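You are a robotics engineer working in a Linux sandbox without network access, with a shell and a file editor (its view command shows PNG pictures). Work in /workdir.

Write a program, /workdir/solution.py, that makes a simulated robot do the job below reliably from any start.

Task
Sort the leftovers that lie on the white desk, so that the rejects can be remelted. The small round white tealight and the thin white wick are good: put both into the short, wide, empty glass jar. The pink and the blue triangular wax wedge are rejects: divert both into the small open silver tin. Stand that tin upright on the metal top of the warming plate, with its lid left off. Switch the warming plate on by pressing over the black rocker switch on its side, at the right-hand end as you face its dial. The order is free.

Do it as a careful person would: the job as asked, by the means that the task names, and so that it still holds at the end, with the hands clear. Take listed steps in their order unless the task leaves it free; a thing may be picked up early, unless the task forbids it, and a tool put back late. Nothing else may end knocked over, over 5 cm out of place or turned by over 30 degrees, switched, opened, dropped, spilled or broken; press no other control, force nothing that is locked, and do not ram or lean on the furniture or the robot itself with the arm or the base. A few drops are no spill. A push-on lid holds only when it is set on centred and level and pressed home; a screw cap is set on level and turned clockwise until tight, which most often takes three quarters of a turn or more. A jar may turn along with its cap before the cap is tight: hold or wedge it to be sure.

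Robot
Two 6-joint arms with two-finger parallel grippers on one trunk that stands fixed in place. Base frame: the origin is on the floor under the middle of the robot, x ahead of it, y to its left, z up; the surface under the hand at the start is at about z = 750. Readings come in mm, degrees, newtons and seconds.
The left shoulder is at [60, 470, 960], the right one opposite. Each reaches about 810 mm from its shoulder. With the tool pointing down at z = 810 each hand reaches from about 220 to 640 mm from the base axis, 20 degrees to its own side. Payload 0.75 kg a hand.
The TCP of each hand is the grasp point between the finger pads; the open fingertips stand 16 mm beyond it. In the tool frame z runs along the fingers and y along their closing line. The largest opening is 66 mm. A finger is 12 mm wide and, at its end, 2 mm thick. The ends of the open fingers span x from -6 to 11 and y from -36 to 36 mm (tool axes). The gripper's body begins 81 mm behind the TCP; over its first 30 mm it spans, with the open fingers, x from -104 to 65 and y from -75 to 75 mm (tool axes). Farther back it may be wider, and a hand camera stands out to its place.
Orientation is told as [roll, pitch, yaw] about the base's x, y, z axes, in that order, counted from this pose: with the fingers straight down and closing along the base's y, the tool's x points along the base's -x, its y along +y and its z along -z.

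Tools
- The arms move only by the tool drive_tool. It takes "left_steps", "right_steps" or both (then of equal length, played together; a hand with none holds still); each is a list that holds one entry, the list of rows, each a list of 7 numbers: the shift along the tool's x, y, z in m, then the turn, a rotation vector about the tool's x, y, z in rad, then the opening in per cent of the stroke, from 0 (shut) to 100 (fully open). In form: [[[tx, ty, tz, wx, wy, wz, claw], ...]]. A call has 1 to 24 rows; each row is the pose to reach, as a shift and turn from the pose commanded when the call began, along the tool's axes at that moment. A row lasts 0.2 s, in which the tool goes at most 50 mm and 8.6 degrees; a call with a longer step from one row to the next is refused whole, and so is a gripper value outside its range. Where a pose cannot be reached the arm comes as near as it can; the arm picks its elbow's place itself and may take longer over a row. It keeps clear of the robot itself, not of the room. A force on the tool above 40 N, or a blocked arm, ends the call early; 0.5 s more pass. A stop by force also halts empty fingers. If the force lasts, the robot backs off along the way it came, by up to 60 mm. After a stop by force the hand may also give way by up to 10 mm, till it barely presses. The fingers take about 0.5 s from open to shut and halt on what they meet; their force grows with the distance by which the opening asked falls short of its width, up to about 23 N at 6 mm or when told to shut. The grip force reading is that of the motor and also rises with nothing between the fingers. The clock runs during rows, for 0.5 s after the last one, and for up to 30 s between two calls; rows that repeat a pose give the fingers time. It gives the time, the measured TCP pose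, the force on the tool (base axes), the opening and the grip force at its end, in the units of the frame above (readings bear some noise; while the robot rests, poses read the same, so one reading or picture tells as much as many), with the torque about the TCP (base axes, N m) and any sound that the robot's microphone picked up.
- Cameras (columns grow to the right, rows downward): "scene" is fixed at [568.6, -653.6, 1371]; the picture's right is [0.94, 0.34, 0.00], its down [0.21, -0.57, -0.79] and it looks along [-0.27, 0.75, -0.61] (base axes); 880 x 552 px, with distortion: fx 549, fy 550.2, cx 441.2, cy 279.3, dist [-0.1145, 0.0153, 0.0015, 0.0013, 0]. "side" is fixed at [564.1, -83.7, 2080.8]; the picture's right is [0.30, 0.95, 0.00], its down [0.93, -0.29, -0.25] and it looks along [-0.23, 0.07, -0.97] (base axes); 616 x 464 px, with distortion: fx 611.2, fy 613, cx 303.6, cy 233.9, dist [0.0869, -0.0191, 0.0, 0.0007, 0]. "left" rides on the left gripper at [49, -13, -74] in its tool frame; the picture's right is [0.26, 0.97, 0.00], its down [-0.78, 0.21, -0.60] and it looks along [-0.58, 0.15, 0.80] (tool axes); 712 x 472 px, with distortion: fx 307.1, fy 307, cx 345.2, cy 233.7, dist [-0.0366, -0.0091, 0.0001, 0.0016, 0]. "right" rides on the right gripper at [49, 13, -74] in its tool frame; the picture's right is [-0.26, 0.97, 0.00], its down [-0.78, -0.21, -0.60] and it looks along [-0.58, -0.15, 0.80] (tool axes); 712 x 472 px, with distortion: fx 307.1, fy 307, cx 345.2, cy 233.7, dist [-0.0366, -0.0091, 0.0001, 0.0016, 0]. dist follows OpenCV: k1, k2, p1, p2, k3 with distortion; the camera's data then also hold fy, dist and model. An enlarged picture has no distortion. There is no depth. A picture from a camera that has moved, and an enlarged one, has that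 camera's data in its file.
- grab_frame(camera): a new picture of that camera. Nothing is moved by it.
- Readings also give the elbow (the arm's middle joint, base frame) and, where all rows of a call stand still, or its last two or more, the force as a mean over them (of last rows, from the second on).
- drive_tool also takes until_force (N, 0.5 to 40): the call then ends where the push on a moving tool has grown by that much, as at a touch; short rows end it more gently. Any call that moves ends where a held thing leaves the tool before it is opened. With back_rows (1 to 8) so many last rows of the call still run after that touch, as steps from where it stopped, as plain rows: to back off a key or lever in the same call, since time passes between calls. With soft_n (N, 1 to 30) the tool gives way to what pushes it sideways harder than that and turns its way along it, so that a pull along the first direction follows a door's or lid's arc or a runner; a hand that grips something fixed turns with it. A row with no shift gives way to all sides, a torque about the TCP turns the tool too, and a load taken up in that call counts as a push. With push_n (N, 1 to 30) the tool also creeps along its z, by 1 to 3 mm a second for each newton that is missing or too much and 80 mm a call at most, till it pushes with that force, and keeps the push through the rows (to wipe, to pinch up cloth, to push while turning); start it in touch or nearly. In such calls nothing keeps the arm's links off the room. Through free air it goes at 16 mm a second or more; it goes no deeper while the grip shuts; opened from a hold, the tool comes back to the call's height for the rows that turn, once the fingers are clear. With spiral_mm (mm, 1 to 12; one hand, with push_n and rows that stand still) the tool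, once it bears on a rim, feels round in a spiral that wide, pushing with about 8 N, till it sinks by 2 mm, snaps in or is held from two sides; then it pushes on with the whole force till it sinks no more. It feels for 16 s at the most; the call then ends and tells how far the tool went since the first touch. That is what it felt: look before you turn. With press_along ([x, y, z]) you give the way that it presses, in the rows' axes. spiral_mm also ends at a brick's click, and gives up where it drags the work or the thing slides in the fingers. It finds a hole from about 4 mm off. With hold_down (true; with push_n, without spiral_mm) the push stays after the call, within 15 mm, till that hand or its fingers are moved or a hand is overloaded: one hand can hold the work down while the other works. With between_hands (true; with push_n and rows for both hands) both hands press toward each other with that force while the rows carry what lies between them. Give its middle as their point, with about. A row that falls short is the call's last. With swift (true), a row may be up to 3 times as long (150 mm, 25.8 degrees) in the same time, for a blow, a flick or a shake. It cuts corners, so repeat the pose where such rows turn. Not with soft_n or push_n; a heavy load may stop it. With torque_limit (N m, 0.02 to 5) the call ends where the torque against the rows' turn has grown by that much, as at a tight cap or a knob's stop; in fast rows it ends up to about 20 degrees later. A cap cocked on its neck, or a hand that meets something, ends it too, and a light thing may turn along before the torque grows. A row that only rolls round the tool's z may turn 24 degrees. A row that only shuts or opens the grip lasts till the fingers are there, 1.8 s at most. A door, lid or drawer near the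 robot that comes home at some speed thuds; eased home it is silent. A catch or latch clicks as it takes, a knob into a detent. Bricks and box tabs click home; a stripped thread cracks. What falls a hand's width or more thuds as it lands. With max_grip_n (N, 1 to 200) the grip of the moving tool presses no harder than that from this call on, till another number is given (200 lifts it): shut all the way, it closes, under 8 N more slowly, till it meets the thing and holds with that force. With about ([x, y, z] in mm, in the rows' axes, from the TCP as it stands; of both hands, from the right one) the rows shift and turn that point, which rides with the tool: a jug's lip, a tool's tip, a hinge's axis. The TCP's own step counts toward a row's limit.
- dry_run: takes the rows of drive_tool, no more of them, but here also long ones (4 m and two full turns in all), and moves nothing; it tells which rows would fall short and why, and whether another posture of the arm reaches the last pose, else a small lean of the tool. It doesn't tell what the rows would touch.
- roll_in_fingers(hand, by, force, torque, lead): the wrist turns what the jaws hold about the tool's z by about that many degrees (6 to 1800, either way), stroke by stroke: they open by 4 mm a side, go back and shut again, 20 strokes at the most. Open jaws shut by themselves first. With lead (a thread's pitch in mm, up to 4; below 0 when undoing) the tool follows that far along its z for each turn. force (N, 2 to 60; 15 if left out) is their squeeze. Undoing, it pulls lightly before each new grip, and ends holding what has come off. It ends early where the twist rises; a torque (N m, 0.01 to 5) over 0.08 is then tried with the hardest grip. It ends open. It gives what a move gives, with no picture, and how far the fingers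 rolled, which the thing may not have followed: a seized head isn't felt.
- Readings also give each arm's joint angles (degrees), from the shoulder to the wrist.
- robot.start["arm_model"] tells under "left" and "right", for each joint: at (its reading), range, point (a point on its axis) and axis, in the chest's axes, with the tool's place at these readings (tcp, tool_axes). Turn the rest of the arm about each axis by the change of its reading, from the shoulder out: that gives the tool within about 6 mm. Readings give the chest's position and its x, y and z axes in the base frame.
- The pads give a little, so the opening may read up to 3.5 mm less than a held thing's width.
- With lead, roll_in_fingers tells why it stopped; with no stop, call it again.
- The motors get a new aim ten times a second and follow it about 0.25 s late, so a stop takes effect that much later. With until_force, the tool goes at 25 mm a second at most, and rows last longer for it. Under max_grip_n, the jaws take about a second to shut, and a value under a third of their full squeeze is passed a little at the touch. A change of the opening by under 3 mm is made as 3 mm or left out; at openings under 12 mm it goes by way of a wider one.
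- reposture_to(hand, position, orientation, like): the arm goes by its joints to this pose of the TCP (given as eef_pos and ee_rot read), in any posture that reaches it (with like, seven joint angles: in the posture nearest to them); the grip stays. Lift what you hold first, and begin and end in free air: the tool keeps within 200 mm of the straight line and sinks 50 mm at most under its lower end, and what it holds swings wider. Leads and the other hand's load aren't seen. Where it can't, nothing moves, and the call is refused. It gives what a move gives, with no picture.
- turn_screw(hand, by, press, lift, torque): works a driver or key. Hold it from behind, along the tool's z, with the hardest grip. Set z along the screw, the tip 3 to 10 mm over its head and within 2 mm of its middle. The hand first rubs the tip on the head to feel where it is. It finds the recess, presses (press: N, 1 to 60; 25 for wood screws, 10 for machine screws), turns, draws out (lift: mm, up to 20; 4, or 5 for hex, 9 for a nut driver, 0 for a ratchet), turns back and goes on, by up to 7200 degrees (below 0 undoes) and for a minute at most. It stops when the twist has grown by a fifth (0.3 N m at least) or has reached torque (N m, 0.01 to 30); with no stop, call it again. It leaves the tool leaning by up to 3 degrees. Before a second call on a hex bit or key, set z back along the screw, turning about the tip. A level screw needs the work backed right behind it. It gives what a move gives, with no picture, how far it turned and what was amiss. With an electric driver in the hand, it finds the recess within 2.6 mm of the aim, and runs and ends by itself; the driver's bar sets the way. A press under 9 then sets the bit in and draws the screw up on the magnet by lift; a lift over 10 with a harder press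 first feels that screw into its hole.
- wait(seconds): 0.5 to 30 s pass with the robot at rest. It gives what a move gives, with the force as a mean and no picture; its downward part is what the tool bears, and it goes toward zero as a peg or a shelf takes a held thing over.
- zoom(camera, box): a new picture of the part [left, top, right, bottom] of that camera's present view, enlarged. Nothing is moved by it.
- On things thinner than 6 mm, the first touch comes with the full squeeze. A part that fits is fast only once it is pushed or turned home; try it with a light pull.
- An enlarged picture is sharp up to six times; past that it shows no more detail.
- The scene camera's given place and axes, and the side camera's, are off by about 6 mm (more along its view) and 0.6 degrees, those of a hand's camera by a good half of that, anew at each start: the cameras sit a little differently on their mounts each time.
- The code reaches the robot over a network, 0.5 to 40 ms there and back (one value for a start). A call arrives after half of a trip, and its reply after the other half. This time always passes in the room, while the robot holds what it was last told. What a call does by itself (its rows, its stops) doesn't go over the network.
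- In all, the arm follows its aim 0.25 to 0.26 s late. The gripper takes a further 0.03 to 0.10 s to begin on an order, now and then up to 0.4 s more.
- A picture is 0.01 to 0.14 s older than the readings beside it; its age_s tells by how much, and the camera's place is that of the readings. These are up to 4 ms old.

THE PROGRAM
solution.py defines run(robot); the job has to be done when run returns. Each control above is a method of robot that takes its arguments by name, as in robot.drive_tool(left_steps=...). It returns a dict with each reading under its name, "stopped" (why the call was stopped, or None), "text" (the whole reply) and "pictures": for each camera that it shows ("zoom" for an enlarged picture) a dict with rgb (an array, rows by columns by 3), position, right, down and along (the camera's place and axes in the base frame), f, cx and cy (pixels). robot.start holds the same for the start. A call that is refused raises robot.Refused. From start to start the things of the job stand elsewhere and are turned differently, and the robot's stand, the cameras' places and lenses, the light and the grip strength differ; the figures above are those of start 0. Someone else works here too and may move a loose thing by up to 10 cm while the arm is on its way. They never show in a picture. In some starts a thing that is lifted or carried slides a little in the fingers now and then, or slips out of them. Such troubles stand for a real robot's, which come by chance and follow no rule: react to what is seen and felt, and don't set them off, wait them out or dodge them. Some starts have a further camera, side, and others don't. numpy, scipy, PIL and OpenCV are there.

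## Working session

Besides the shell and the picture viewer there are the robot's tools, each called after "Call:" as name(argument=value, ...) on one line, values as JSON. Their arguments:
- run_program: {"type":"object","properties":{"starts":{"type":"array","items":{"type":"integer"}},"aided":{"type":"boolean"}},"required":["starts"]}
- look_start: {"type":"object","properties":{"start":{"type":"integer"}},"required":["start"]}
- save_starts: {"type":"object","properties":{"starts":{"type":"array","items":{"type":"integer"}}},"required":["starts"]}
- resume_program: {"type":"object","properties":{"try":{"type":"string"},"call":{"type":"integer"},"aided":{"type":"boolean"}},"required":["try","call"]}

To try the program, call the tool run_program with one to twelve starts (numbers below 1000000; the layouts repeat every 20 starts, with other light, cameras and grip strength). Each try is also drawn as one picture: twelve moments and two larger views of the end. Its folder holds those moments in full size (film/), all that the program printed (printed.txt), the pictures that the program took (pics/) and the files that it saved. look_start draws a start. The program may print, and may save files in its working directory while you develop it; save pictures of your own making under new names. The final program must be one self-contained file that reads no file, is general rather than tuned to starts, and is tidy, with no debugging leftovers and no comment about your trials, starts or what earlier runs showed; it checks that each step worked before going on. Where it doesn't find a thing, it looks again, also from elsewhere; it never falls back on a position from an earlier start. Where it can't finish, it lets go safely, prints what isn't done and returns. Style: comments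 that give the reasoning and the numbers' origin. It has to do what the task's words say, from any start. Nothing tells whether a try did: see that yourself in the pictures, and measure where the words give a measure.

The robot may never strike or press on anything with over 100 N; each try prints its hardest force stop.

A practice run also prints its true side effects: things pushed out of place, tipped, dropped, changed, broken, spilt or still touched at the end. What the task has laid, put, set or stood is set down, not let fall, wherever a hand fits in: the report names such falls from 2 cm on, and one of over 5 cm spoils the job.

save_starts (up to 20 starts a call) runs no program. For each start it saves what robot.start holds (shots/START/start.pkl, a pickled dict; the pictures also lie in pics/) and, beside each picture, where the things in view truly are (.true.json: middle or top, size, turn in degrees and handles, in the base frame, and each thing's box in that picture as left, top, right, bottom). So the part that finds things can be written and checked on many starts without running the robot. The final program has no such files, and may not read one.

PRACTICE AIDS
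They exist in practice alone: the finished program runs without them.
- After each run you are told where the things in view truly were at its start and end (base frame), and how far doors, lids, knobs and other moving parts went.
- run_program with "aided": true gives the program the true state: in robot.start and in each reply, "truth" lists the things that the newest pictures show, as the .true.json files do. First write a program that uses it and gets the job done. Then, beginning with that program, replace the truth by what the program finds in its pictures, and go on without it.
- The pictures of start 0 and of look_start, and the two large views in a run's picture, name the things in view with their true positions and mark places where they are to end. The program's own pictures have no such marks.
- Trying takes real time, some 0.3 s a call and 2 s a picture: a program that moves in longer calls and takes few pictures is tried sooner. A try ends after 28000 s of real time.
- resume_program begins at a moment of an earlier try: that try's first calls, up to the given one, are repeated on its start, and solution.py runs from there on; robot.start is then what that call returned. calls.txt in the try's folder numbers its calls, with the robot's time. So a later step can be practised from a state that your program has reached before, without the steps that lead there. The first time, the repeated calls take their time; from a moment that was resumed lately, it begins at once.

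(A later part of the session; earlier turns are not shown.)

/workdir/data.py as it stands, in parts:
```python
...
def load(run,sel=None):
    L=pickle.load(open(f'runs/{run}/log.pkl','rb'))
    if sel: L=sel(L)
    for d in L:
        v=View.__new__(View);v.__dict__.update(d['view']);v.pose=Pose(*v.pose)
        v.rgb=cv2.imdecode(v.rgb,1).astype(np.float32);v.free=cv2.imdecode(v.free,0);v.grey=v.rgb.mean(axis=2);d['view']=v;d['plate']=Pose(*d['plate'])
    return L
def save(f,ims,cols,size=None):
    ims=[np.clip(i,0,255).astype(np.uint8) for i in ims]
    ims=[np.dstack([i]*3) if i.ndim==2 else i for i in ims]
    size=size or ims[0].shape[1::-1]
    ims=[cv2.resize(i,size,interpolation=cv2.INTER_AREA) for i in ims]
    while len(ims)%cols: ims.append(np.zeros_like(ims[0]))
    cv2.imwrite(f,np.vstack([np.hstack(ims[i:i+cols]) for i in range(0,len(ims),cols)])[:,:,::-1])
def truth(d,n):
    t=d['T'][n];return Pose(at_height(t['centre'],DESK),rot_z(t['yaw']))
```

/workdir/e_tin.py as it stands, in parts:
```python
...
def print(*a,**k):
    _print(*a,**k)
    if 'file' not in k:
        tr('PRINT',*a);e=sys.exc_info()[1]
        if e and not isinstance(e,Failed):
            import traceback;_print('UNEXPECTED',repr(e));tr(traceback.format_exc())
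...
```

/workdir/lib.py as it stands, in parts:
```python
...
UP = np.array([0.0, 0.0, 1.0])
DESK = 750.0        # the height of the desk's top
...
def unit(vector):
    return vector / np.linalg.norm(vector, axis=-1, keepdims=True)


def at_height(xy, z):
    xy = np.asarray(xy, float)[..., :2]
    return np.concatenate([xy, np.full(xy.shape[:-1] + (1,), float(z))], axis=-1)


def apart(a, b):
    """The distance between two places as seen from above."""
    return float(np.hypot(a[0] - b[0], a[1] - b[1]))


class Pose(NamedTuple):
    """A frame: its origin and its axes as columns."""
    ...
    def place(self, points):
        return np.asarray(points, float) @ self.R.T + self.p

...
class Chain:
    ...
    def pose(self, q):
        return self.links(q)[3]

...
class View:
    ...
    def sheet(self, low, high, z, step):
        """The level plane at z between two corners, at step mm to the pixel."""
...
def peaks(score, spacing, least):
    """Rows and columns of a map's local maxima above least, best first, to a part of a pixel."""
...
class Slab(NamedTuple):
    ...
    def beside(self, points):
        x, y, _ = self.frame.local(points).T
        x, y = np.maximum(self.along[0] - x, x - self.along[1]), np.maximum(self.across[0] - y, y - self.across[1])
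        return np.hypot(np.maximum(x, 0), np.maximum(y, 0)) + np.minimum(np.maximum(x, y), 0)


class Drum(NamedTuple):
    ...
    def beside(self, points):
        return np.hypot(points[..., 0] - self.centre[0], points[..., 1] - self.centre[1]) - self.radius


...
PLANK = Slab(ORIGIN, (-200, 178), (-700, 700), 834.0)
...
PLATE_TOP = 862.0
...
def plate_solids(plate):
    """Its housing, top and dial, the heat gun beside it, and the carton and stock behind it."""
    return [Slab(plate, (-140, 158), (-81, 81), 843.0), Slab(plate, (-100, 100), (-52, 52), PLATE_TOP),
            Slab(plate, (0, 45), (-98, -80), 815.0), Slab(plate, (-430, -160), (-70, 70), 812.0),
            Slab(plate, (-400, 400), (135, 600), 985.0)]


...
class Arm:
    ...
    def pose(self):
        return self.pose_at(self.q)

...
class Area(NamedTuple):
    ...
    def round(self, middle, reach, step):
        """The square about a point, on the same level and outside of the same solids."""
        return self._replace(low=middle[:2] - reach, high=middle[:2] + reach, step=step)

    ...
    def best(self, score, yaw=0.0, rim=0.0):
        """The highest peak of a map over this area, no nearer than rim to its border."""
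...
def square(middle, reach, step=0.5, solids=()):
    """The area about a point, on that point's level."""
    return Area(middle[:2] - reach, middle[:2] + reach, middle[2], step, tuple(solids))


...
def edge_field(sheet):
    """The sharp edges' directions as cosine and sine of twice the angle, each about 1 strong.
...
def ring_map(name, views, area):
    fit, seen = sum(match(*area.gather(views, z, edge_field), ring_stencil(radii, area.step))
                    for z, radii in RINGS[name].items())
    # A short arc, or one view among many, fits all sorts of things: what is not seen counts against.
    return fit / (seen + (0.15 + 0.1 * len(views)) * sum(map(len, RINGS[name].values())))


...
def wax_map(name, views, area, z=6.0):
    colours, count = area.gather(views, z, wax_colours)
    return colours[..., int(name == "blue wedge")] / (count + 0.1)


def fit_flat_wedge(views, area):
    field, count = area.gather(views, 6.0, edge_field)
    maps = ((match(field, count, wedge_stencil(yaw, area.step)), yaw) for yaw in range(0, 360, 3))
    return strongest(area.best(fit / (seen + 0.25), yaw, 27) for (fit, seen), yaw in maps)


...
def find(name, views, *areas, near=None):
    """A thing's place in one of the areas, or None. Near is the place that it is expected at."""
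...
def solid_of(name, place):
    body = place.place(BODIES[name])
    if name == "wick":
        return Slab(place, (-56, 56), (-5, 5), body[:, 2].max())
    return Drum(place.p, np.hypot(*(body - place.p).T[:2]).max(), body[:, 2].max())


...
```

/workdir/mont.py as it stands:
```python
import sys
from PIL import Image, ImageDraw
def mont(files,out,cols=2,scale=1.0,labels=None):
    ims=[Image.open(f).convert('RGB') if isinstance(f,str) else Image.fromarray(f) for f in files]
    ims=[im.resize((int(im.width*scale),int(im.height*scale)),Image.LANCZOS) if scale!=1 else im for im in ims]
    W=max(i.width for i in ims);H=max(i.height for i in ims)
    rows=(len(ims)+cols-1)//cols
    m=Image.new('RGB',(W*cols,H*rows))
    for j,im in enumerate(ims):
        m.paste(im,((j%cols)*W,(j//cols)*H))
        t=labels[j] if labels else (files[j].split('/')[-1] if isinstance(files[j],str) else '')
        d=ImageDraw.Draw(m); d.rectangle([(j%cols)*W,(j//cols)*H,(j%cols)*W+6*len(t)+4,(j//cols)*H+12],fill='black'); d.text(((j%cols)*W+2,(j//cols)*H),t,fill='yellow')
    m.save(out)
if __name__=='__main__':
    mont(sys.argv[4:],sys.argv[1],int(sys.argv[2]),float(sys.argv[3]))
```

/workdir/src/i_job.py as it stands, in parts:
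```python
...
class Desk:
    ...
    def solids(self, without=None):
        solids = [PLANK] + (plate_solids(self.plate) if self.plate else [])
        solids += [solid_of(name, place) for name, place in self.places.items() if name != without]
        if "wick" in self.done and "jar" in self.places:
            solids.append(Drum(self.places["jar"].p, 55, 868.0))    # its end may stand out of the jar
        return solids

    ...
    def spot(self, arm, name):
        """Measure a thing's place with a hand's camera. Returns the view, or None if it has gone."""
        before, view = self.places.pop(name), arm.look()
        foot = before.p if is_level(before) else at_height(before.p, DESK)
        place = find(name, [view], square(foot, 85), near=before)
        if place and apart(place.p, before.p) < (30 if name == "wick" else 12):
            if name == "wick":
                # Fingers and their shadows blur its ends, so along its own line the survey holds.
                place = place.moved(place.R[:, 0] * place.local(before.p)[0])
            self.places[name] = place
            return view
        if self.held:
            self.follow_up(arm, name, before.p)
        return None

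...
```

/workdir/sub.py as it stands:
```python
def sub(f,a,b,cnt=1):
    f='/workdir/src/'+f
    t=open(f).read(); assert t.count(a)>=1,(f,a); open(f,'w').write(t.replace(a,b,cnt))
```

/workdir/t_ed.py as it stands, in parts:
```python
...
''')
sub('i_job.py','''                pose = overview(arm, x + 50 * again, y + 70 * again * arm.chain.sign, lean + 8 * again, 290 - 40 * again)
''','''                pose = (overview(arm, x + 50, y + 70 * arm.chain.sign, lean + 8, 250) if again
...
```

View /tmp/m1.png

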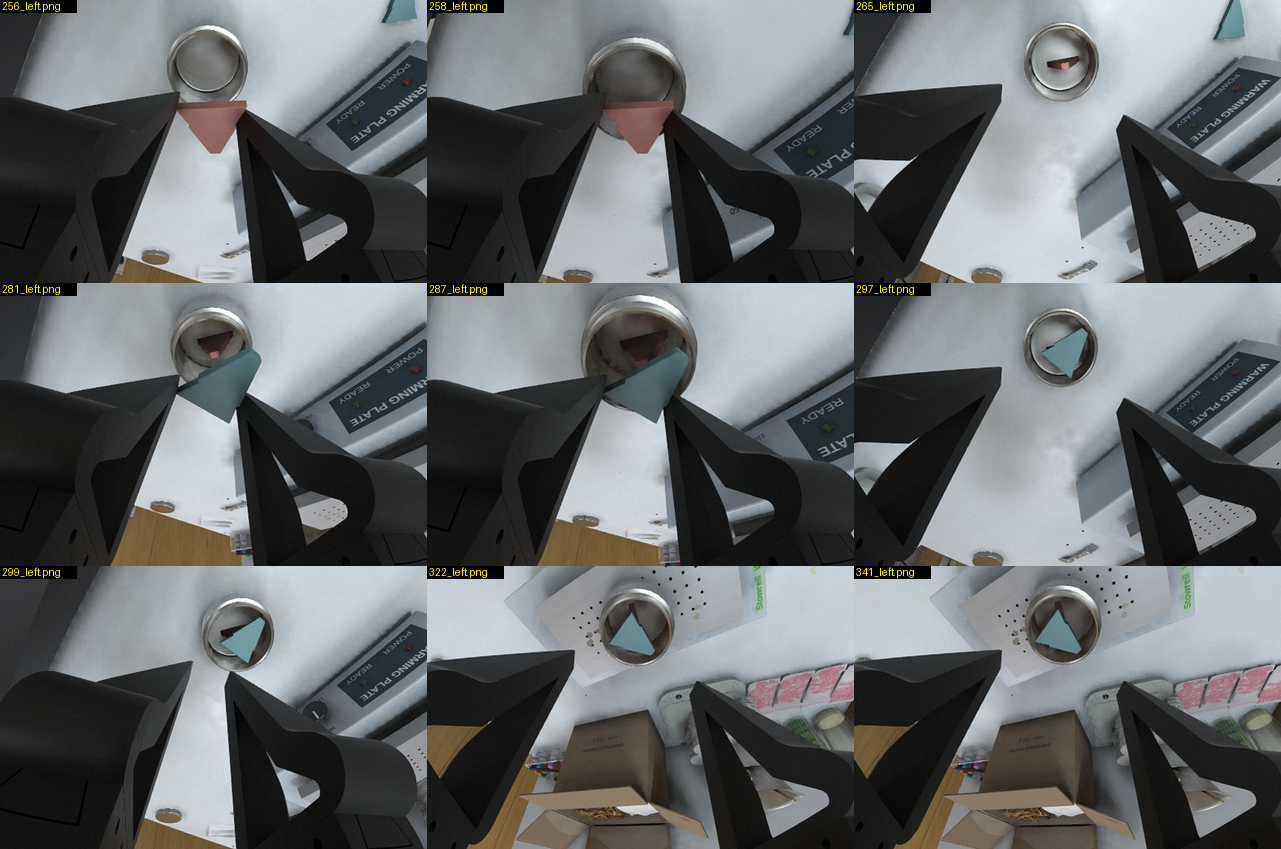

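View /tmp/m2.png

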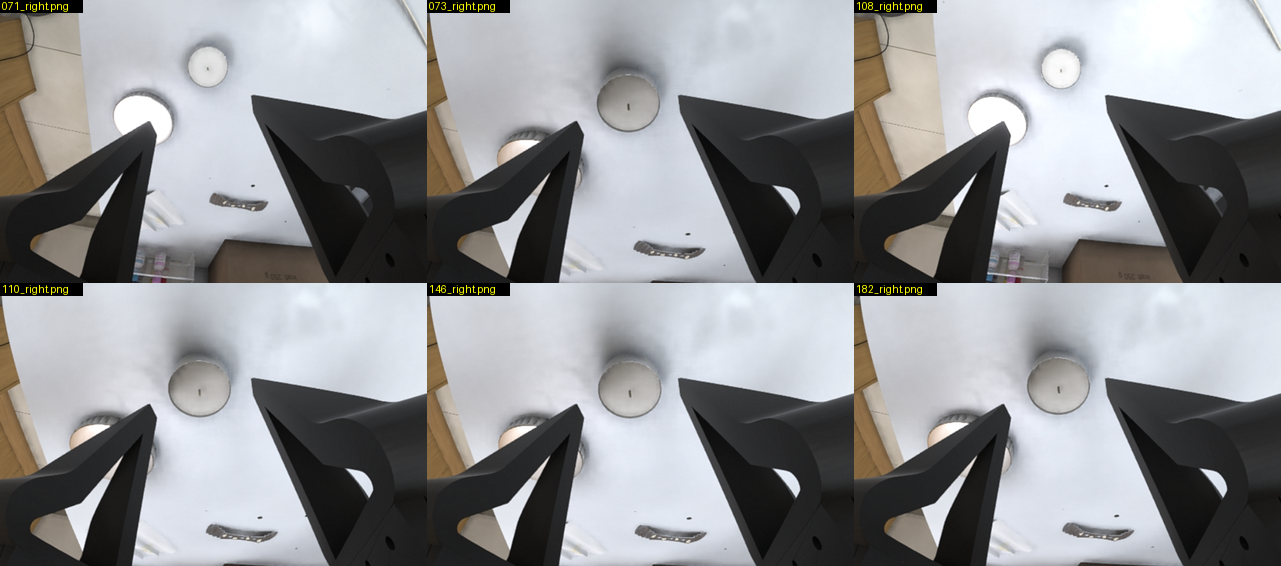

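```bash
cd /workdir && P=runs/031_start5001/pics && ls $P | grep -E 'right.png' | tr '\n' ' '; echo; sed -n 58,125p runs/031_start5001/calls.txt | awk '{printf "%s:%s:%s ", $1,$2,substr($4,1,5)}'; echo; cat e_spy.py; cat data.py; cat build.py
```

```text
000_right.png 067_right.png 069_right.png 071_right.png 074_right.png 077_right.png 079_right.png 089_right.png 093_right.png 100_right.png 103_right.png 105_right.png 118_right.png 132_right.png 155_right.png 157_right.png 159_right.png 162_right.png 165_right.png 251_right.png 
58:74.1:drive 59:74.1:grab_ 60:75.6:drive 61:75.7:grab_ 62:78.2:drive 63:78.2:grab_ 64:106.9:drive 65:106.9:grab_ 66:109.2:drive 67:109.2:grab_ 68:110.7:drive 69:111.7:drive 70:112.6:drive 71:114.0:drive 72:115.7:drive 73:121.5:drive 74:122.2:drive 75:122.3:grab_ 76:123.8:drive 77:124.8:drive 78:125.7:drive 79:125.7:grab_ 80:128.1:drive 81:129.5:drive 82:130.6:drive 83:132.4:drive 84:134.1:drive 85:134.2:grab_ 86:143.6:drive 87:143.6:grab_ 88:146.9:drive 89:147.0:grab_ 90:149.3:drive 91:150.2:drive 92:151.2:drive 93:152.1:drive 94:153.0:drive 95:153.8:drive 96:155.1:drive 97:156.8:drive 98:162.6:drive 99:164.7:drive 100:164.7:grab_ 101:167.8:drive 102:168.7:drive 103:169.7:drive 104:170.6:drive 105:173.0:drive 106:174.5:drive 107:175.9:drive 108:177.0:drive 109:178.5:drive 110:180.3:drive 111:182.3:drive 112:182.3:grab_ 113:184.6:drive 114:184.7:zoom 115:184.8:zoom 116:184.9:zoom 117:185.0:zoom 118:185.1:zoom 119:185.2:zoom 120:185.2:zoom 121:185.3:zoom 122:185.4:zoom 123:185.5:zoom 124:187.7:drive 125:187.7:grab_ 
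import pickle,time,sys
np.set_printoptions(precision=1,suppress=True,linewidth=200)
NAMES={'tealight':'tealight','empty candle jar':'jar','waxed wick':'wick','candle tin':'tin','candle tin lid':'lid'}
LOG=[];CALLS=[];JOB=[];TR=open('trace.txt','w')
def tr(*a): print(f'{SPY.t:5.0f}',*a,file=TR,flush=True)
class Spy:
    t=0
    def __init__(s,robot): s.r=robot;s.start=robot.start;s.Refused=robot.Refused;s.T={};s.raw={};s.W={};s.note(robot.start)
    def note(s,r):
        s.t=r.get('time_s',s.t)
        W=[t for t in r.get('truth',[]) if t['name']=='wax wedge' and t['centre'][1]<550]
        if not s.W and len(W)==2: W.sort(key=lambda t:t['centre'][1]);s.W={'pink wedge':W[0],'blue wedge':W[1]}
        elif s.W and W:
            perm=min(itertools.permutations(s.W,len(W)),key=lambda pm:sum(np.linalg.norm(np.subtract(s.W[n]['centre'],t['centre']))**.5 for n,t in zip(pm,W)))
            for n,t in zip(perm,W): s.W[n]=t
        old=dict(s.T);s.T.update(s.W)
        for t in r.get('truth',[]):
            if t['name'] in NAMES: s.T[NAMES[t['name']]]=t
        for n,t in old.items():
            d=np.subtract(s.T[n]['centre'],t['centre'])
            if np.linalg.norm(d)>4 and JOB and n in JOB[0].places: tr('  MOVED',n,d,[int(np.linalg.norm(a.pose.p-t['centre'])) for a in JOB[0].arms])
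    def __getattr__(s,n):
        f=getattr(s.r,n)
        def g(**k):
            r=f(**k);s.note(r);CALLS.append((n,k,r.get('text'),JOB and [(tuple(a.command),a.claw) for a in JOB[0].arms]))
            if r.get('stopped') or 'heard' in r.get('text',''): tr('  call',len(CALLS),r.get('stopped'),[l for l in r['text'].split('\n') if 'heard' in l])
            return r
        return g
def keep(tag,v,arm=None):
    if len(LOG)>260: return
    j=JOB[0];d=dict(v.__dict__,pose=tuple(v.pose),rgb=cv2.imencode('.png',v.rgb.astype(np.uint8))[1],free=cv2.imencode('.png',v.free)[1],grey=None)
    LOG.append(dict(tag=tag,view=d,T=dict(SPY.T),places={k:tuple(p) for k,p in j.places.items()},plate=j.plate and tuple(j.plate),arm=arm and (arm.side,tuple(arm.pose),arm.opening,arm.load),held=j.held and (j.held[1],tuple(j.held[2].tool)),done=set(j.done),call=len(CALLS)))
def wrap(cls,name,after=None,before=None):
    f=getattr(cls,name)
    def g(s,*a,**k):
        if before: before(s,*a)
        r=f(s,*a,**k)
        if after: after(s,r,*a)
        return r
    setattr(cls,name,g)
def caller():
    f=sys._getframe()
    while f:
        if f.f_code.co_name in('survey','spot','follow_up','measure_hold','switch_on','press_rocker'): return f.f_code.co_name+(' '+f.f_locals['name'] if f.f_code.co_name in('spot','measure_hold') else '')
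        f=f.f_back
wrap(Arm,'look',lambda s,v,*a: caller() and keep(caller(),v,s))
wrap(FixedCamera,'look',lambda s,v,*a: caller() and keep(caller(),v))
wrap(Desk,'__init__',lambda s,r,*a:JOB.append(s))
def err(n,p):
    if n not in SPY.T: return ''
    t=SPY.T[n];return f' e{(p.p-t["centre"])[:2]}'+('' if n in RINGS else f'{(bearing(p.R[:,0])-t["yaw"]+180)%360-180:.0f}°')
def pl(n,p): return f'{n[:4]}{p.p[:2].round()}'+('' if n in RINGS else f'{bearing(p.R[:,0]):.0f}°')+('' if p.p[2]==DESK else '^')+err(n,p)
wrap(Desk,'survey',lambda s,r,*a:tr('survey',len(CALLS),*[pl(n,p) for n,p in s.places.items()]))
wrap(Desk,'spot',lambda s,r,arm,n:tr(' spot',len(CALLS),bool(r),pl(n,s.places[n]) if n in s.places else n+' lost'))
wrap(Desk,'has_arrived',lambda s,r,n:tr('arrived',n,r,SPY.T.get(n,{}).get('centre'),SPY.T.get(n,{}).get('tilt')))
wrap(Job,'plan',lambda s,r,n:tr('plan',len(CALLS),n,r[0].side,'lean',r[1].lean,'w',r[1].width,r[1].opening,'tilt %.0f'%np.degrees(np.arcsin(r[1].tool.R[2,1])),r[2]))
wrap(Job,'pick',lambda s,r,n:tr(' picked',len(CALLS),s.held[0].opening))
wrap(Job,'measure_hold',lambda s,r:tr(' hold',s.held[0].opening,s.held[2].tool.inverse().p,'%.0f'%bearing(s.held[2].tool.R[:,1])))
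wrap(Job,'let_go',before=lambda s,o:tr(' letgo',len(CALLS),s.held[0].opening,'lean %.0f'%np.degrees(np.arccos(-s.held[0].pose.R[2,2])),'low %.1f'%s.held[0].pose.place(s.held[0].load)[:,2].min()))
wrap(Job,'recover',before=lambda s:tr('RECOVER',len(CALLS),[a.pose.p for a in s.arms],[a.opening for a in s.arms]))
_ps=panel_shift
def panel_shift(v,p):
    r=_ps(v,p);tr('panel',r);return r
_run=run;_print=print
def print(*a,**k):
    _print(*a,**k)
    if 'file' not in k:
        tr('PRINT',*a);e=sys.exc_info()[1]
        if e and not isinstance(e,Failed):
            import traceback;_print('UNEXPECTED',repr(e));tr(traceback.format_exc())
def run(robot):
    global SPY
    SPY=Spy(robot)
    try: _run(SPY)
    finally: pickle.dump(LOG,open('log.pkl','wb'));pickle.dump(CALLS,open('calls.pkl','wb'))
import pickle,glob,cv2,numpy as np
from lib import *
np.set_printoptions(precision=1,suppress=True,linewidth=200)
def load(run,sel=None):
    L=pickle.load(open(f'runs/{run}/log.pkl','rb'))
    if sel: L=sel(L)
    for d in L:
        v=View.__new__(View);v.__dict__.update(d['view']);v.pose=Pose(*v.pose)
        v.rgb=cv2.imdecode(v.rgb,1).astype(np.float32);v.free=cv2.imdecode(v.free,0);v.grey=v.rgb.mean(axis=2);d['view']=v;d['plate']=Pose(*d['plate'])
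    return L
def save(f,ims,cols,size=None):
    ims=[np.clip(i,0,255).astype(np.uint8) for i in ims]
    ims=[np.dstack([i]*3) if i.ndim==2 else i for i in ims]
    size=size or ims[0].shape[1::-1]
    ims=[cv2.resize(i,size,interpolation=cv2.INTER_AREA) for i in ims]
    while len(ims)%cols: ims.append(np.zeros_like(ims[0]))
    cv2.imwrite(f,np.vstack([np.hstack(ims[i:i+cols]) for i in range(0,len(ims),cols)])[:,:,::-1])
def truth(d,n):
    t=d['T'][n];return Pose(at_height(t['centre'],DESK),rot_z(t['yaw']))
import sys,glob
# build.py [exp.py] : joins the parts into lib.py; with an experiment file also writes solution.py
parts=sorted(glob.glob('/workdir/src/*.py'))
text=''.join(open(p).read() for p in parts)
open('/workdir/lib.py','w').write(text)
if len(sys.argv)>1:
    extra='' if sys.argv[1]=='final' else '\n\n'+open(sys.argv[1]).read()
    open('/workdir/solution.py','w').write(text+extra)
```

```bash
cd /workdir && P=runs/031_start5001/pics && python mont.py /tmp/m1.png 4 0.45 $P/079_right.png $P/089_right.png $P/093_right.png $P/100_right.png $P/103_right.png $P/105_right.png $P/118_right.png $P/132_right.png; python build.py e_spy.py
```

```text
(no output)
```

View /tmp/m1.png

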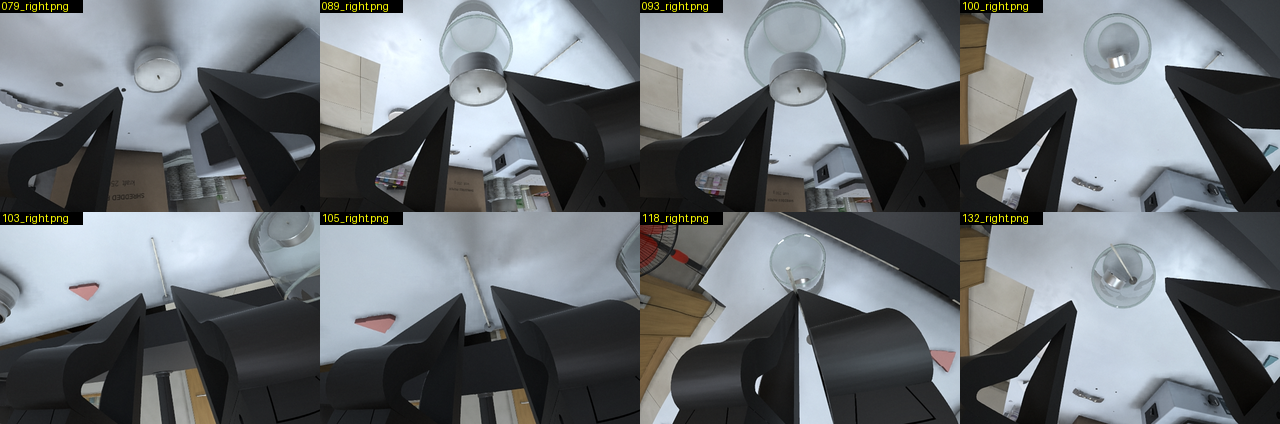

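Call:
run_program(starts=[5180,5001], aided=true)

```text
start 5180: the program ran to its end; ended at 476 s after 295 calls; force stops 0; side effects: none; picture: runs/032_start5180/film.png
truly, at the start (base frame, mm): tealight middle [469.0, -263.0, 758.0], turned 18.0 degrees; empty candle jar middle [261.0, -263.0, 794.0], turned -127.0 degrees; waxed wick middle [369.0, -97.0, 758.0], turned 71.0 degrees; wax wedge middle [228.0, 14.0, 753.0], turned 103.0 degrees; candle tin middle [311.0, 115.0, 775.0], turned 10.0 degrees; wax wedge middle [397.0, 288.0, 753.0], turned 59.0 degrees; warming plate top [537.0, 159.0, 862.0], turned -82.0 degrees; warming plate switch middle [568.0, 6.0, 806.0], turned to -0.0 degrees (shut 0.0, open 24.0); warming plate dial middle [452.0, 125.0, 795.0], turned to 0.0 degrees (shut 0.0, open 210.0); warming plate middle [541.0, 151.0, 806.0], turned -82.0 degrees; candle tin lid middle [550.0, -320.0, 755.0], turned -90.0 degrees
truly, at the end (base frame, mm): tealight middle [259.0, -266.0, 765.0], turned 36.0 degrees; empty candle jar middle [261.0, -263.0, 794.0], turned -127.0 degrees; waxed wick middle [260.0, -267.0, 806.0], turned -134.0 degrees; wax wedge middle [541.0, 157.0, 869.0], turned 171.0 degrees; candle tin middle [538.0, 163.0, 887.0], turned -46.0 degrees; wax wedge middle [544.0, 165.0, 875.0], turned -48.0 degrees; warming plate top [537.0, 159.0, 862.0], turned -82.0 degrees; warming plate switch middle [568.0, 6.0, 806.0], turned to 24.0 degrees (shut 0.0, open 24.0); heat gun switch middle [508.0, 491.0, 803.0], turned to -0.0 degrees (shut 0.0, open 24.0); heat gun middle [500.0, 452.0, 774.0], turned -103.0 degrees; heat gun cord middle [548.0, 701.0, 947.0]; wax wedge middle [261.0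, 720.0, 753.0], turned 50.0 degrees; candle tin lid middle [550.0, -320.0, 755.0], turned -90.0 degrees; wax wedge middle [214.0, 726.0, 753.0], turned -75.0 degrees; wax wedge middle [303.0, 755.0, 753.0], turned -80.0 degrees; wax wedge middle [243.0, 760.0, 753.0], turned 110.0 degrees
truly, parts that move: warming plate switch turns from 0 (shut) to 24 (open) degrees: -0 at the start, -0 to 24 on the way, 24 at the end; warming plate dial turns from 0 (shut) to 210 (open) degrees: 0 at the start, 0 to 0 on the way, 0 at the end; heat gun switch turns from 0 (shut) to 24 (open) degrees: -0 at the start, -0 to -0 on the way, -0 at the end; front box flap turns from 0 (shut) to 200 (open) degrees: 181.1 at the start, 181.1 to 181.1 on the way, 181.1 at the end; left box flap turns from 0 (shut) to 200 (open) degrees: 158.1 at the start, 158.1 to 158.1 on the way, 158.1 at the end; tare key slides from 0 (shut) to 2 (open) mm: -0 at the start, -0 to -0 on the way, -0 at the end
All done.

start 5001: the program ran to its end; ended at 328 s after 204 calls; force stops 0; side effects: none; picture: runs/032_start5001/film.png
truly, at the start (base frame, mm): tealight middle [570.0, -72.0, 758.0], turned 163.0 degrees; empty candle jar middle [277.0, -270.0, 794.0], turned -78.0 degrees; waxed wick middle [253.0, -117.0, 758.0], turned -4.0 degrees; wax wedge middle [264.0, -2.0, 753.0], turned -171.0 degrees; candle tin middle [332.0, 112.0, 775.0], turned 127.0 degrees; wax wedge middle [294.0, 203.0, 753.0], turned -79.0 degrees; warming plate top [537.0, 159.0, 862.0], turned -82.0 degrees; warming plate switch middle [568.0, 5.0, 806.0], turned to -0.0 degrees (shut 0.0, open 24.0); warming plate dial middle [452.0, 125.0, 795.0], turned to 0.0 degrees (shut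 0.0, open 210.0); warming plate middle [541.0, 151.0, 806.0], turned -82.0 degrees
truly, at the end (base frame, mm): tealight middle [279.0, -269.0, 765.0], turned 162.0 degrees; empty candle jar middle [277.0, -270.0, 794.0], turned -77.0 degrees; waxed wick middle [268.0, -277.0, 820.0], turned -139.0 degrees; wax wedge middle [535.0, 159.0, 869.0], turned -119.0 degrees; candle tin middle [537.0, 161.0, 887.0], turned 71.0 degrees; wax wedge middle [535.0, 160.0, 875.0], turned -120.0 degrees; warming plate top [537.0, 159.0, 862.0], turned -82.0 degrees; warming plate switch middle [568.0, 5.0, 806.0], turned to 24.0 degrees (shut 0.0, open 24.0); heat gun switch middle [508.0, 490.0, 803.0], turned to -0.0 degrees (shut 0.0, open 24.0); heat gun middle [500.0, 452.0, 774.0], turned -103.0 degrees; heat gun cord middle [548.0, 701.0, 947.0]; candle tin lid middle [550.0, -320.0, 755.0], turned -90.0 degrees; wax wedge middle [261.0, 720.0, 753.0], turned 50.0 degrees; wax wedge middle [214.0, 726.0, 753.0], turned -75.0 degrees; wax wedge middle [303.0, 755.0, 753.0], turned -80.0 degrees; wax wedge middle [243.0, 760.0, 753.0], turned 110.0 degrees
truly, parts that move: warming plate switch turns from 0 (shut) to 24 (open) degrees: -0 at the start, -0 to 24 on the way, 24 at the end; warming plate dial turns from 0 (shut) to 210 (open) degrees: 0 at the start, 0 to 0 on the way, 0 at the end; front box flap turns from 0 (shut) to 200 (open) degrees: 181.1 at the start, 181.1 to 181.1 on the way, 181.1 at the end; heat gun switch turns from 0 (shut) to 24 (open) degrees: -0 at the start, -0 to -0 on the way, -0 at the end; tare key slides from 0 (shut) to 2 (open) mm: -0 at the start, -0 to -0 on the way, -0 at the end; left box flap turns from 0 (shut) to 200 (open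) degrees: 158.1 at the start, 158.1 to 158.1 on the way, 158.1 at the end
All done.
```

```bash
cd /workdir && cut -c1-170 runs/032_start5180/trace.txt | head -24; cat > t_t1.py <<'E'
from data import *
import sys
L=load('032_start5180',lambda L:[d for d in L if d['tag']=='spot tealight'])
ims=[]
for d in L:
    t=truth(d,'tealight');a=square(t.p,85)
    m=ring_map('tealight',[d['view']],a);s=a.best(m)
    b=square(t.p,85,1.0);s2=b.best(ring_map('tealight',[d['view']],b))
    print(d['call'],(s.place.p-t.p)[:2],round(s.score,3),'| step1',(s2.place.p-t.p)[:2],round(s2.score,3))
for d in L[:2]:
    t=truth(d,'tealight');a=square(t.p,35)
    sh=d['view'].sheet(a.low,a.high,DESK+16,0.25);ims.append(sh.rgb)
    sh=d['view'].sheet(a.low,a.high,DESK+16,0.5);f=edge_field(sh);ims.append(np.hypot(f[...,0],f[...,1])*120)
save('/tmp/m1.png',ims,4,(280,280))
E
python t_t1.py
```

```text
   71 survey 58 jar[ 259. -265.] e[-2.  -2.1] tin[307. 113.] e[-3.9 -2.1] lid[ 548. -322.] e[-2.2 -1.5] teal[ 468. -263.] e[-1.4 -0.3] pink[224.  12.]105° e[-3.6 -2.1]2° 
   71 plan 58 tealight right lean 0 w 38 56 tilt 0 None
   98  spot 60 True teal[ 467. -263.] e[-1.8 -0.3]
  100  spot 62 False tealight lost
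  124 survey 91 jar[ 259. -265.] e[-2.  -2.1] tin[307. 113.] e[-3.9 -2.1] lid[ 548. -321.] e[-1.9 -1.3] teal[ 468. -263.] e[-1.3 -0.2] pink[224.  12.]105° e[-3.7 -2. ]2° 
  124 plan 91 tealight right lean 0 w 38 56 tilt 0 None
  148  spot 93 True teal[ 467. -263.] e[-1.6 -0.1]
  150  spot 95 False tealight lost
  174 survey 124 jar[ 259. -265.] e[-2.1 -2. ] tin[307. 113.] e[-3.9 -2.1] lid[ 548. -321.] e[-1.8 -1.4] teal[ 468. -263.] e[-1.2 -0.2] pink[224.  12.]105° e[-3.6 -1.9]2°
  174 plan 124 tealight right lean 0 w 38 56 tilt 0 None
  197  spot 126 True teal[ 467. -263.] e[-1.7 -0.5]
  199  spot 128 False tealight lost
  224 survey 157 jar[ 259. -265.] e[-2.  -2.1] tin[307. 113.] e[-4. -2.] lid[ 548. -321.] e[-2.1 -0.9] teal[ 468. -263.] e[-1.3 -0.1] pink[224.  12.]102° e[-3.8 -1.9]-1° 
  224 plan 157 tealight right lean 0 w 38 56 tilt 0 None
  245  spot 159 True teal[ 467. -263.] e[-1.7 -0.4]
  247  spot 161 True teal[ 468. -264.] e[-0.9 -0.9]
  252  hold 36.5 [ 3.6  0.  24.8] 120
  252  picked 164 36.5
  256  hold 36.5 [ 3.6  0.  24.8] 120
  256  spot 166 True jar[ 259. -265.] e[-2.1 -2.4]
  259  spot 170 True jar[ 259. -265.] e[-1.9 -2.4]
  262  letgo 171 36.5 lean 1 low 806.8
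  269  spot 176 True jar[ 259. -266.] e[-1.9 -2.8]
  269 arrived tealight True [259.0, -266.0, 765.0] 0
60 [-1.7 -0.4] 0.359 | step1 [-1.4 -0.1] 0.414
62 [-1.  -0.9] 0.428 | step1 [ 60.8 -61.5] 0.456
93 [-1.7 -0.2] 0.365 | step1 [-1.2  0.1] 0.361
95 [ 60.5 -60.7] 0.413 | step1 [ 60.2 -59.8] 0.461
126 [-1.8 -0.3] 0.337 | step1 [-1.3 -0.2] 0.346
128 [ 60.9 -61.6] 0.424 | step1 [ 61.1 -61.7] 0.471
159 [-1.7 -0.6] 0.37 | step1 [-1.3 -0.2] 0.37
161 [-1. -1.] 0.441 | step1 [-0.2 -1.1] 0.45
```

View /tmp/m1.png

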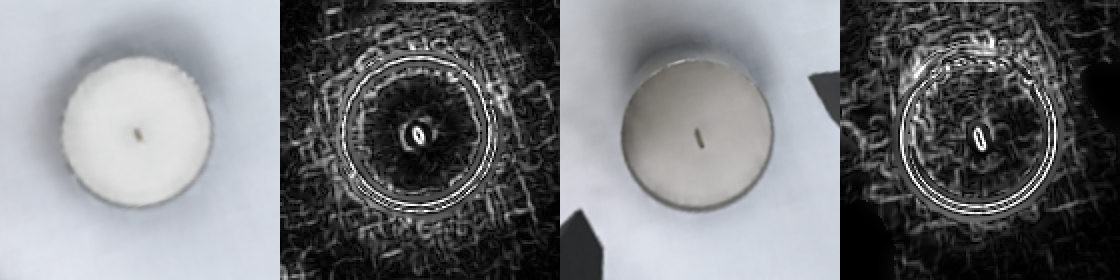

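```bash
cd /workdir && cat > t_t2.py <<'E'
from data import *
import os,multiprocessing as mp
cv2.setNumThreads(1)
def one(run):
    out=[]
    for d in load(run,lambda L:[d for d in L if d['tag'] in('spot tealight','spot tin','spot jar')]):
        n=d['tag'][5:]
        if n not in d['T']: continue
        c=d['T'][n]['centre'];z=PLATE_TOP if n=='tin' and c[2]>850 else DESK
        foot=at_height(c,z);a=square(foot,85);m=ring_map(n,[d['view']],a)
        sp,h=peaks(m,14,0.0);xy=at_height(a.low+a.step*sp,z);r=np.linalg.norm(xy-foot,axis=1)
        S=[PLANK]+plate_solids(d['plate'])+[solid_of(k,Pose(*p)) for k,p in d['places'].items()]
        S=[s for s in S if s.beside(foot)>20];ok=np.all([s.beside(xy)>8 for s in S],axis=0)
        mx=lambda k:h[k].max() if k.any() else 0
        out.append((n,bool(d['held']),mx(r<8),mx(r>12),mx((r>12)&ok),mx((r>12)&(r<35)),run,d['call']))
    return out
runs=[r.split('/')[1] for r in sorted(glob.glob('runs/0[23]*/log.pkl'))]
with mp.Pool(os.cpu_count()) as p: R=sum(p.map(one,runs),[])
pickle.dump(R,open('/tmp/R.pkl','wb'))
np.set_printoptions(precision=2)
print(len(runs))
for n,held in itertools.product(('tealight','tin','jar'),(0,1)):
    X=[r for r in R if r[0]==n and r[1]==held]
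    if not X: continue
    A=np.array([r[2:6] for r in X]);q=[0,1,5,50]
    print(n,held,len(A),'true',np.percentile(A[:,0],q),'margin',np.percentile(A[:,0]-A[:,1],q),'excl',np.percentile(A[:,0]-A[:,2],q),'ring35',np.percentile(A[:,0]-A[:,3],q), 'false35', np.percentile(A[:,3],[50,95,100]))
    for r in sorted(X,key=lambda r:r[2]-r[4])[:3]: print('   ',np.array(r[2:6]),r[6:])
E
time python t_t2.py; grep -h "arrived .* wedge" runs/0[12]*/trace.txt runs/03*/trace.txt | awk '{z=$8; gsub(/[],]/,"",z); print $3, int(z)}' | sort | uniq -c | tr '\n' ';'
```

```text
45
tealight 0 88 true [0.06 0.09 0.17 0.43] margin [-0.17 -0.16 -0.08  0.19] excl [-0.17 -0.16 -0.05  0.21] ring35 [-0.16 -0.14 -0.05  0.25] false35 [0.18 0.25 0.3 ]
    [0.06 0.22 0.22 0.15] ('028_start79', 93)
    [0.1  0.25 0.25 0.25] ('027_start56', 62)
    [0.17 0.3  0.3  0.3 ] ('028_start76', 65)
tin 0 233 true [0.   0.04 0.22 0.39] margin [-0.16 -0.1   0.05  0.28] excl [-0.16 -0.1   0.05  0.28] ring35 [-0.16 -0.1   0.1   0.29] false35 [0.11 0.16 0.21]
    [0.   0.16 0.16 0.16] ('027_start59', 178)
    [0.07 0.17 0.17 0.17] ('028_start79', 223)
    [0.05 0.16 0.16 0.16] ('027_start59', 196)
tin 1 152 true [0.   0.07 0.2  0.3 ] margin [-0.11 -0.03  0.1   0.18] excl [-0.11 -0.03  0.1   0.19] ring35 [-0.1  -0.03  0.1   0.2 ] false35 [0.1  0.14 0.18]
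    [0.   0.11 0.11 0.1 ] ('027_start59', 121)
    [0.05 0.09 0.09 0.09] ('027_start59', 123)
    [0.09 0.11 0.11 0.09] ('028_start79', 180)
jar 0 80 true [0.   0.   0.03 0.36] margin [-0.14 -0.12 -0.06  0.27] excl [-0.14 -0.12 -0.06  0.27] ring35 [-0.14 -0.12 -0.04  0.27] false35 [0.08 0.15 0.18]
    [0.   0.14 0.14 0.14] ('032_start5001', 85)
    [0.   0.11 0.11 0.11] ('032_start5001', 111)
    [0.   0.09 0.09 0.08] ('028_start79', 109)
jar 1 105 true [0.03 0.03 0.13 0.38] margin [-0.09 -0.06  0.03  0.28] excl [-0.09 -0.06  0.03  0.28] ring35 [-0.07 -0.06  0.06  0.3 ] false35 [0.08 0.1  0.11]
    [0.03 0.11 0.11 0.1 ] ('028_start79', 98)
    [0.03 0.1  0.1  0.09] ('027_start59', 67)
    [0.05 0.09 0.09 0.08] ('027_start59', 71)
      1 blue 757;     48 blue 763;      1 blue 765;      1 blue 774;      1 blue 803;     49 pink 757;      8 pink 770;      2 pink 774;
real	1m4.742s
user	1m50.029s
sys	0m13.414s
```

```bash
cd /workdir && sed -n 2,22p runs/032_start5001/trace.txt | cut -c1-150; grep -E "arrived .* wedge" runs/0[12]*/trace.txt runs/03*/trace.txt | awk '{z=$9; gsub(/[],]/,"",z); print}' | grep -vE " (757|763)\.0\]" | cut -c1-120
```

```text
   79 plan 63 tealight right lean 20 w 38 56 tilt 0 None
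  105  spot 65 True teal[563. -75.] e[-6.7 -3.4]
  107  spot 67 True teal[563. -76.] e[-6.8 -3.7]
  112  hold 36.3 [ 6.4 -0.  24. ] 135
  112  picked 70 36.3
  118  hold 36.3 [ 6.4 -0.  24. ] 135
  118  spot 73 True jar[ 269. -272.] e[-7.7 -1.7]
  124  spot 79 True jar[ 269. -272.] e[-7.7 -1.9]
  126  letgo 80 36.3 lean 9 low 802.3
  132  spot 85 True jar[ 269. -272.] e[-8.2 -2. ]
  132 arrived tealight True [279.0, -269.0, 765.0] 0
  132 plan 85 wick right lean 25 w 2.5 20.5 tilt 0 None
  141  spot 87 True wick[ 245. -120.]-3° e[-8.2 -2.6]1°
  144  spot 89 True wick[ 245. -120.]-4° e[-8.2 -2.9]0°
  154  hold 1.5 [-20.8   0.   30.3] -90
  154  picked 97 1.5
  162  hold 1.5 [-20.8   0.   30.3] -90
  162  spot 100 True jar[ 269. -272.] e[-7.5 -1.6]
  172  letgo 106 1.5 lean 46 low 777.9
  178  spot 111 True jar[ 269. -272.] e[-8.  -1.9]
  178 arrived wick True [268.0, -277.0, 820.0] 48
runs/023_start40/trace.txt:  253 arrived pink wedge False [345.0, 66.0, 770.0] 90
runs/023_start40/trace.txt:  362 arrived pink wedge False [345.0, 66.0, 770.0] 90
runs/023_start40/trace.txt:  503 arrived pink wedge False [345.0, 66.0, 770.0] 90
runs/023_start40/trace.txt:  592 arrived pink wedge False [345.0, 66.0, 770.0] 90
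runs/023_start40/trace.txt:  682 arrived pink wedge False [345.0, 66.0, 770.0] 90
runs/023_start40/trace.txt:  775 arrived pink wedge False [345.0, 66.0, 770.0] 90
runs/023_start40/trace.txt:  865 arrived pink wedge False [345.0, 66.0, 770.0] 90
runs/023_start40/trace.txt:  953 arrived pink wedge False [345.0, 66.0, 770.0] 90
runs/024_start40/trace.txt:  579 arrived pink wedge True [306.0, 124.0, 774.0] 90
runs/024_start40/trace.txt:  617 arrived blue wedge True [311.0, 101.0, 774.0] 90
runs/025_start40/trace.txt:  441 arrived pink wedge True [313.0, 115.0, 774.0] 90
runs/025_start40/trace.txt:  487 arrived blue wedge True [321.0, 130.0, 765.0] 71
runs/026_start65/trace.txt:  508 arrived blue wedge True [274.0, 141.0, 803.0] 0
```

```bash
cd /workdir && sed -i 's/mx(r<8),mx(r>12),mx((r>12)&ok),mx((r>12)&(r<35))/mx(r<13),mx(r>16),mx((r>16)\&ok),mx((r>16)\&(r<35))/; s/\[:3\]: print/[:2]: print/' t_t2.py && python t_t2.py; grep -n "blue wedge\|PRINT\|letgo" runs/026_start65/trace.txt | tail -12 | cut -c1-140
```

```text
45
tealight 0 88 true [0.25 0.27 0.31 0.44] margin [-0.08 -0.07  0.02  0.2 ] excl [0.06 0.07 0.09 0.23] ring35 [0.07 0.09 0.17 0.3 ] false35 [0.15 0.23 0.26]
    [0.29 0.23 0.23 0.13] ('023_start47', 60)
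    [0.25 0.17 0.17 0.17] ('027_start59', 58)
tin 0 233 true [0.17 0.19 0.26 0.4 ] margin [0.03 0.05 0.14 0.29] excl [0.03 0.05 0.14 0.29] ring35 [0.03 0.08 0.15 0.3 ] false35 [0.1  0.14 0.17]
    [0.17 0.14 0.14 0.14] ('028_start97', 200)
    [0.18 0.13 0.13 0.11] ('027_start59', 165)
tin 1 152 true [0.18 0.19 0.21 0.3 ] margin [0.07 0.08 0.11 0.19] excl [0.07 0.08 0.11 0.19] ring35 [0.07 0.09 0.12 0.2 ] false35 [0.09 0.13 0.15]
    [0.19 0.12 0.12 0.12] ('027_start77', 151)
    [0.18 0.1  0.1  0.09] ('027_start56', 200)
jar 0 80 true [0.2  0.23 0.27 0.36] margin [0.11 0.15 0.18 0.27] excl [0.11 0.15 0.18 0.27] ring35 [0.13 0.17 0.2  0.28] false35 [0.07 0.12 0.16]
    [0.2  0.09 0.09 0.07] ('027_start72', 109)
    [0.24 0.08 0.08 0.06] ('027_start72', 138)
jar 1 105 true [0.26 0.26 0.28 0.38] margin [0.15 0.16 0.18 0.28] excl [0.15 0.16 0.18 0.28] ring35 [0.19 0.2  0.21 0.3 ] false35 [0.07 0.09 0.1 ]
    [0.26 0.11 0.11 0.06] ('023_start43', 99)
    [0.26 0.1  0.1  0.07] ('027_start72', 126)
77:  508 arrived blue wedge True [274.0, 141.0, 803.0] 0
85:  530 PRINT tin: dropped
87:  532  letgo 361 0.0 lean 0 low 875.3
91:  607 PRINT tin: the tin is not to be seen
96:  684 PRINT tin: the tin is not to be seen
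101:  761 PRINT tin: the tin is not to be seen
106:  839 PRINT tin: the tin is not to be seen
111:  922 PRINT tin: the tin is not to be seen
118: 1030 PRINT tin: the tin is not to be seen
123: 1115 PRINT tin: the tin is not to be seen
128: 1199 PRINT tin: the tin is not to be seen
130: 1207 PRINT Not done: tin
```

```bash
cd /workdir && cat sub.py e_res.py && python - <<'E'
from sub import sub
sub('i_job.py','''        place = find(name, [view], square(foot, 85), near=before)
''','''        # Half of the lid's rim fits a tealight as well as its own does, so other things are ruled out.
        others = [solid for solid in self.solids() if solid.beside(foot) > 20]
        place = find(name, [view], square(foot, 85, solids=others), near=before)
''')
E
python build.py; cat > t_t3.py <<'E'
from data import *
import os,multiprocessing as mp
cv2.setNumThreads(1)
def one(run):
    out=[]
    for d in load(run,lambda L:[d for d in L if d['tag']=='spot tin' and not d['held'] and d['arm'][2]>60]):
        if 'tin' not in d['T'] or d['T']['tin']['centre'][2]>850: continue
        p=find('tin',[d['view']],square(at_height(d['T']['tin']['centre'],DESK),40))
        if not p: continue
        n='blue wedge' if 'pink wedge' in d['done'] else 'pink wedge'
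        if n in d['done'] or n not in d['T']: continue
        a=square(p.p,85);dist=np.hypot(*(np.indices((340,340))*.5-85));m=wax_map(n,[d['view']],a,50)
        t=d['T'][n]
        if apart(t['centre'],d['T']['tin']['centre'])>50: continue
        out.append((n[:4],int(t['centre'][2]),t.get('tilt'),int(m[dist<28].sum()/4),int((m>.3)[dist<28].sum()/4),int(m[(dist>31)&(dist<45)].sum()/4),int(d['view'].pose.p[2]-800),run,d['call']))
    return out
runs=[r.split('/')[1] for r in sorted(glob.glob('runs/0[23]*/log.pkl'))]
with mp.Pool(os.cpu_count()) as p: R=sum(p.map(one,runs),[])
for n,z in (('pink',757),('blue',763)):
    A=np.array([r[3:7] for r in R if r[:2]==(n,z)]);print(n,len(A));print(np.percentile(A,[0,5,50,95,100],axis=0).T)
for r in R:
    if r[:2] not in (('pink',757),('blue',763)): print(r)
E
python t_t3.py
```

```text
def sub(f,a,b,cnt=1):
    f='/workdir/src/'+f
    t=open(f).read(); assert t.count(a)>=1,(f,a); open(f,'w').write(t.replace(a,b,cnt))
exec(open('/workdir/e_spy.py').read())
_run2=run
def run(robot):
    if not robot.start.get('pictures'):
        P={};r=None
        for c in('scene','side','left','right'):
            try: r=robot.grab_frame(camera=c);P.update(r['pictures'])
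            except robot.Refused: pass
        st=dict(robot.start);st.update(r);st['pictures']=P
        class R:
            start=st;Refused=robot.Refused
            def __getattr__(s,n): return getattr(robot,n)
        return _run2(R())
    _run2(robot)
pink 34
[[499.  503.3 529.5 669.1 737. ]
 [556.  566.5 602.  758.7 826. ]
 [  0.    0.    0.    0.    8. ]
 [128.  153.2 173.  182.  183. ]]
blue 34
[[435.  451.3 478.  499.  510. ]
 [537.  550.  562.  586.  590. ]
 [  0.    0.    0.    0.    0. ]
 [152.  159.6 174.  181.  182. ]]
('pink', 774, 90, 146, 166, 0, 175, '024_start40', 230)
('blue', 774, 90, 140, 182, 0, 175, '024_start40', 253)
('pink', 774, 90, 590, 742, 0, 133, '025_start40', 140)
('blue', 765, 71, 335, 417, 2, 175, '025_start40', 167)
```

```bash
cd /workdir && cat > t_t4.py <<'E'
from data import *
import os,multiprocessing as mp
cv2.setNumThreads(1)
def one(run):
    out=[]
    for d in load(run,lambda L:[d for d in L if d['tag']=='spot tin' and not d['held'] and d['arm'][2]>60]):
        if 'tin' not in d['T'] or d['T']['tin']['centre'][2]>850: continue
        p=find('tin',[d['view']],square(at_height(d['T']['tin']['centre'],DESK),40))
        if not p: continue
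        n='blue wedge' if 'pink wedge' in d['done'] else 'pink wedge'
        if n in d['done'] or n not in d['T']: continue
        a=square(p.p,85);dist=np.hypot(*(np.indices((340,340))*.5-85));m=wax_map(n,[d['view']],a,50)
        t=d['T'][n]
        if apart(t['centre'],d['T']['tin']['centre'])>50: continue
        o=d['view'].pose.p-p.p-50*UP
        sc=[round(fit_flat_wedge([d['view']],square(p.p+z*UP,55)).score,2) for z in (t['centre'][2]-753,40,45,50)]
        im=d['view'].sheet(p.p[:2]-45,p.p[:2]+45,800,0.5).rgb
        out.append((int(m[dist<55].sum()/4),n[:4],int(t['centre'][2]),int(np.degrees(np.arccos(unit(o)[2]))),sc,run,im))
    return out
runs=[r.split('/')[1] for r in sorted(glob.glob('runs/0[23]*/log.pkl'))]
with mp.Pool(os.cpu_count()) as p: R=sum(p.map(one,runs),[])
R.sort(key=lambda r:-r[0])
for r in R[:8]: print(r[:-1])
print(np.percentile([r[4] for r in R],[5,50,95,100],axis=0).round(2).tolist(), np.percentile([r[3] for r in R],[5,50,90]))
save('/tmp/m1.png',[r[-1] for r in R[:6]],6)
E
python t_t4.py; sed -n 68,78p runs/026_start65/trace.txt | cut -c1-140; grep -n "grab_frame" runs/031_start5180/calls.txt | tail -9 | cut -d: -f2 | tr '\n' ';'
```

```text
(845, 'pink', 757, 40, [0.44, 0.29, 0.29, 0.3], '023_start53')
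(743, 'pink', 757, 25, [0.52, 0.44, 0.39, 0.37], '028_start97')
(734, 'pink', 757, 24, [0.54, 0.36, 0.4, 0.42], '027_start77')
(709, 'pink', 757, 26, [0.52, 0.33, 0.32, 0.33], '027_start59')
(697, 'pink', 757, 24, [0.51, 0.31, 0.34, 0.36], '023_start48')
(635, 'pink', 757, 26, [0.57, 0.39, 0.35, 0.36], '028_start79')
(634, 'pink', 774, 42, [0.41, 0.37, 0.4, 0.4], '025_start40')
(615, 'pink', 757, 7, [0.8, 0.47, 0.46, 0.45], '028_start71')
[[0.43, 0.32, 0.31, 0.3], [0.66, 0.42, 0.4, 0.39], [0.85, 0.53, 0.52, 0.47], [0.97, 0.6, 0.59, 0.58]] [ 7.  8. 25.]
  447  spot 295 True blue[286. 224.]-168° e[-3.5  0.8]-1°
  460  hold 38.0 [ 3.8 -3.1 16.6] -90
  460  picked 305 38.0
  469 DROPPED blue wedge from [273.1 137.2 886.1] low 864 -> [274.0, 141.0, 803.0] 0 opening 0.0
  469 PRINT blue wedge: dropped
  469 RECOVER 310 [array([273.1, 137.2, 886.1]), array([ 328.8, -469.2, 1026.7])] [0.0, 66.1]
  470  letgo 311 0.0 lean 0 low 869.8
  498 survey 343 jar[ 288. -157.] e[-0.2  1.2] tin[269. 121.] e[-1.9  1. ] lid[ 548. -316.] e[-2.2  4.1]
  508  spot 345 True tin[269. 122.] e[-2.4  1.8]
  508 arrived blue wedge True [274.0, 141.0, 803.0] 0
  508 plan 345 tin left lean 0 w 2 20 tilt 0 None
251 400.7 s grab_frame;252 403.4 s grab_frame;258 409.2 s grab_frame;267 420.6 s grab_frame;269 423.1 s grab_frame;271 425.5 s grab_frame;291 452.7 s grab_frame;294 460.3 s grab_frame;309 482.6 s grab_frame;
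```

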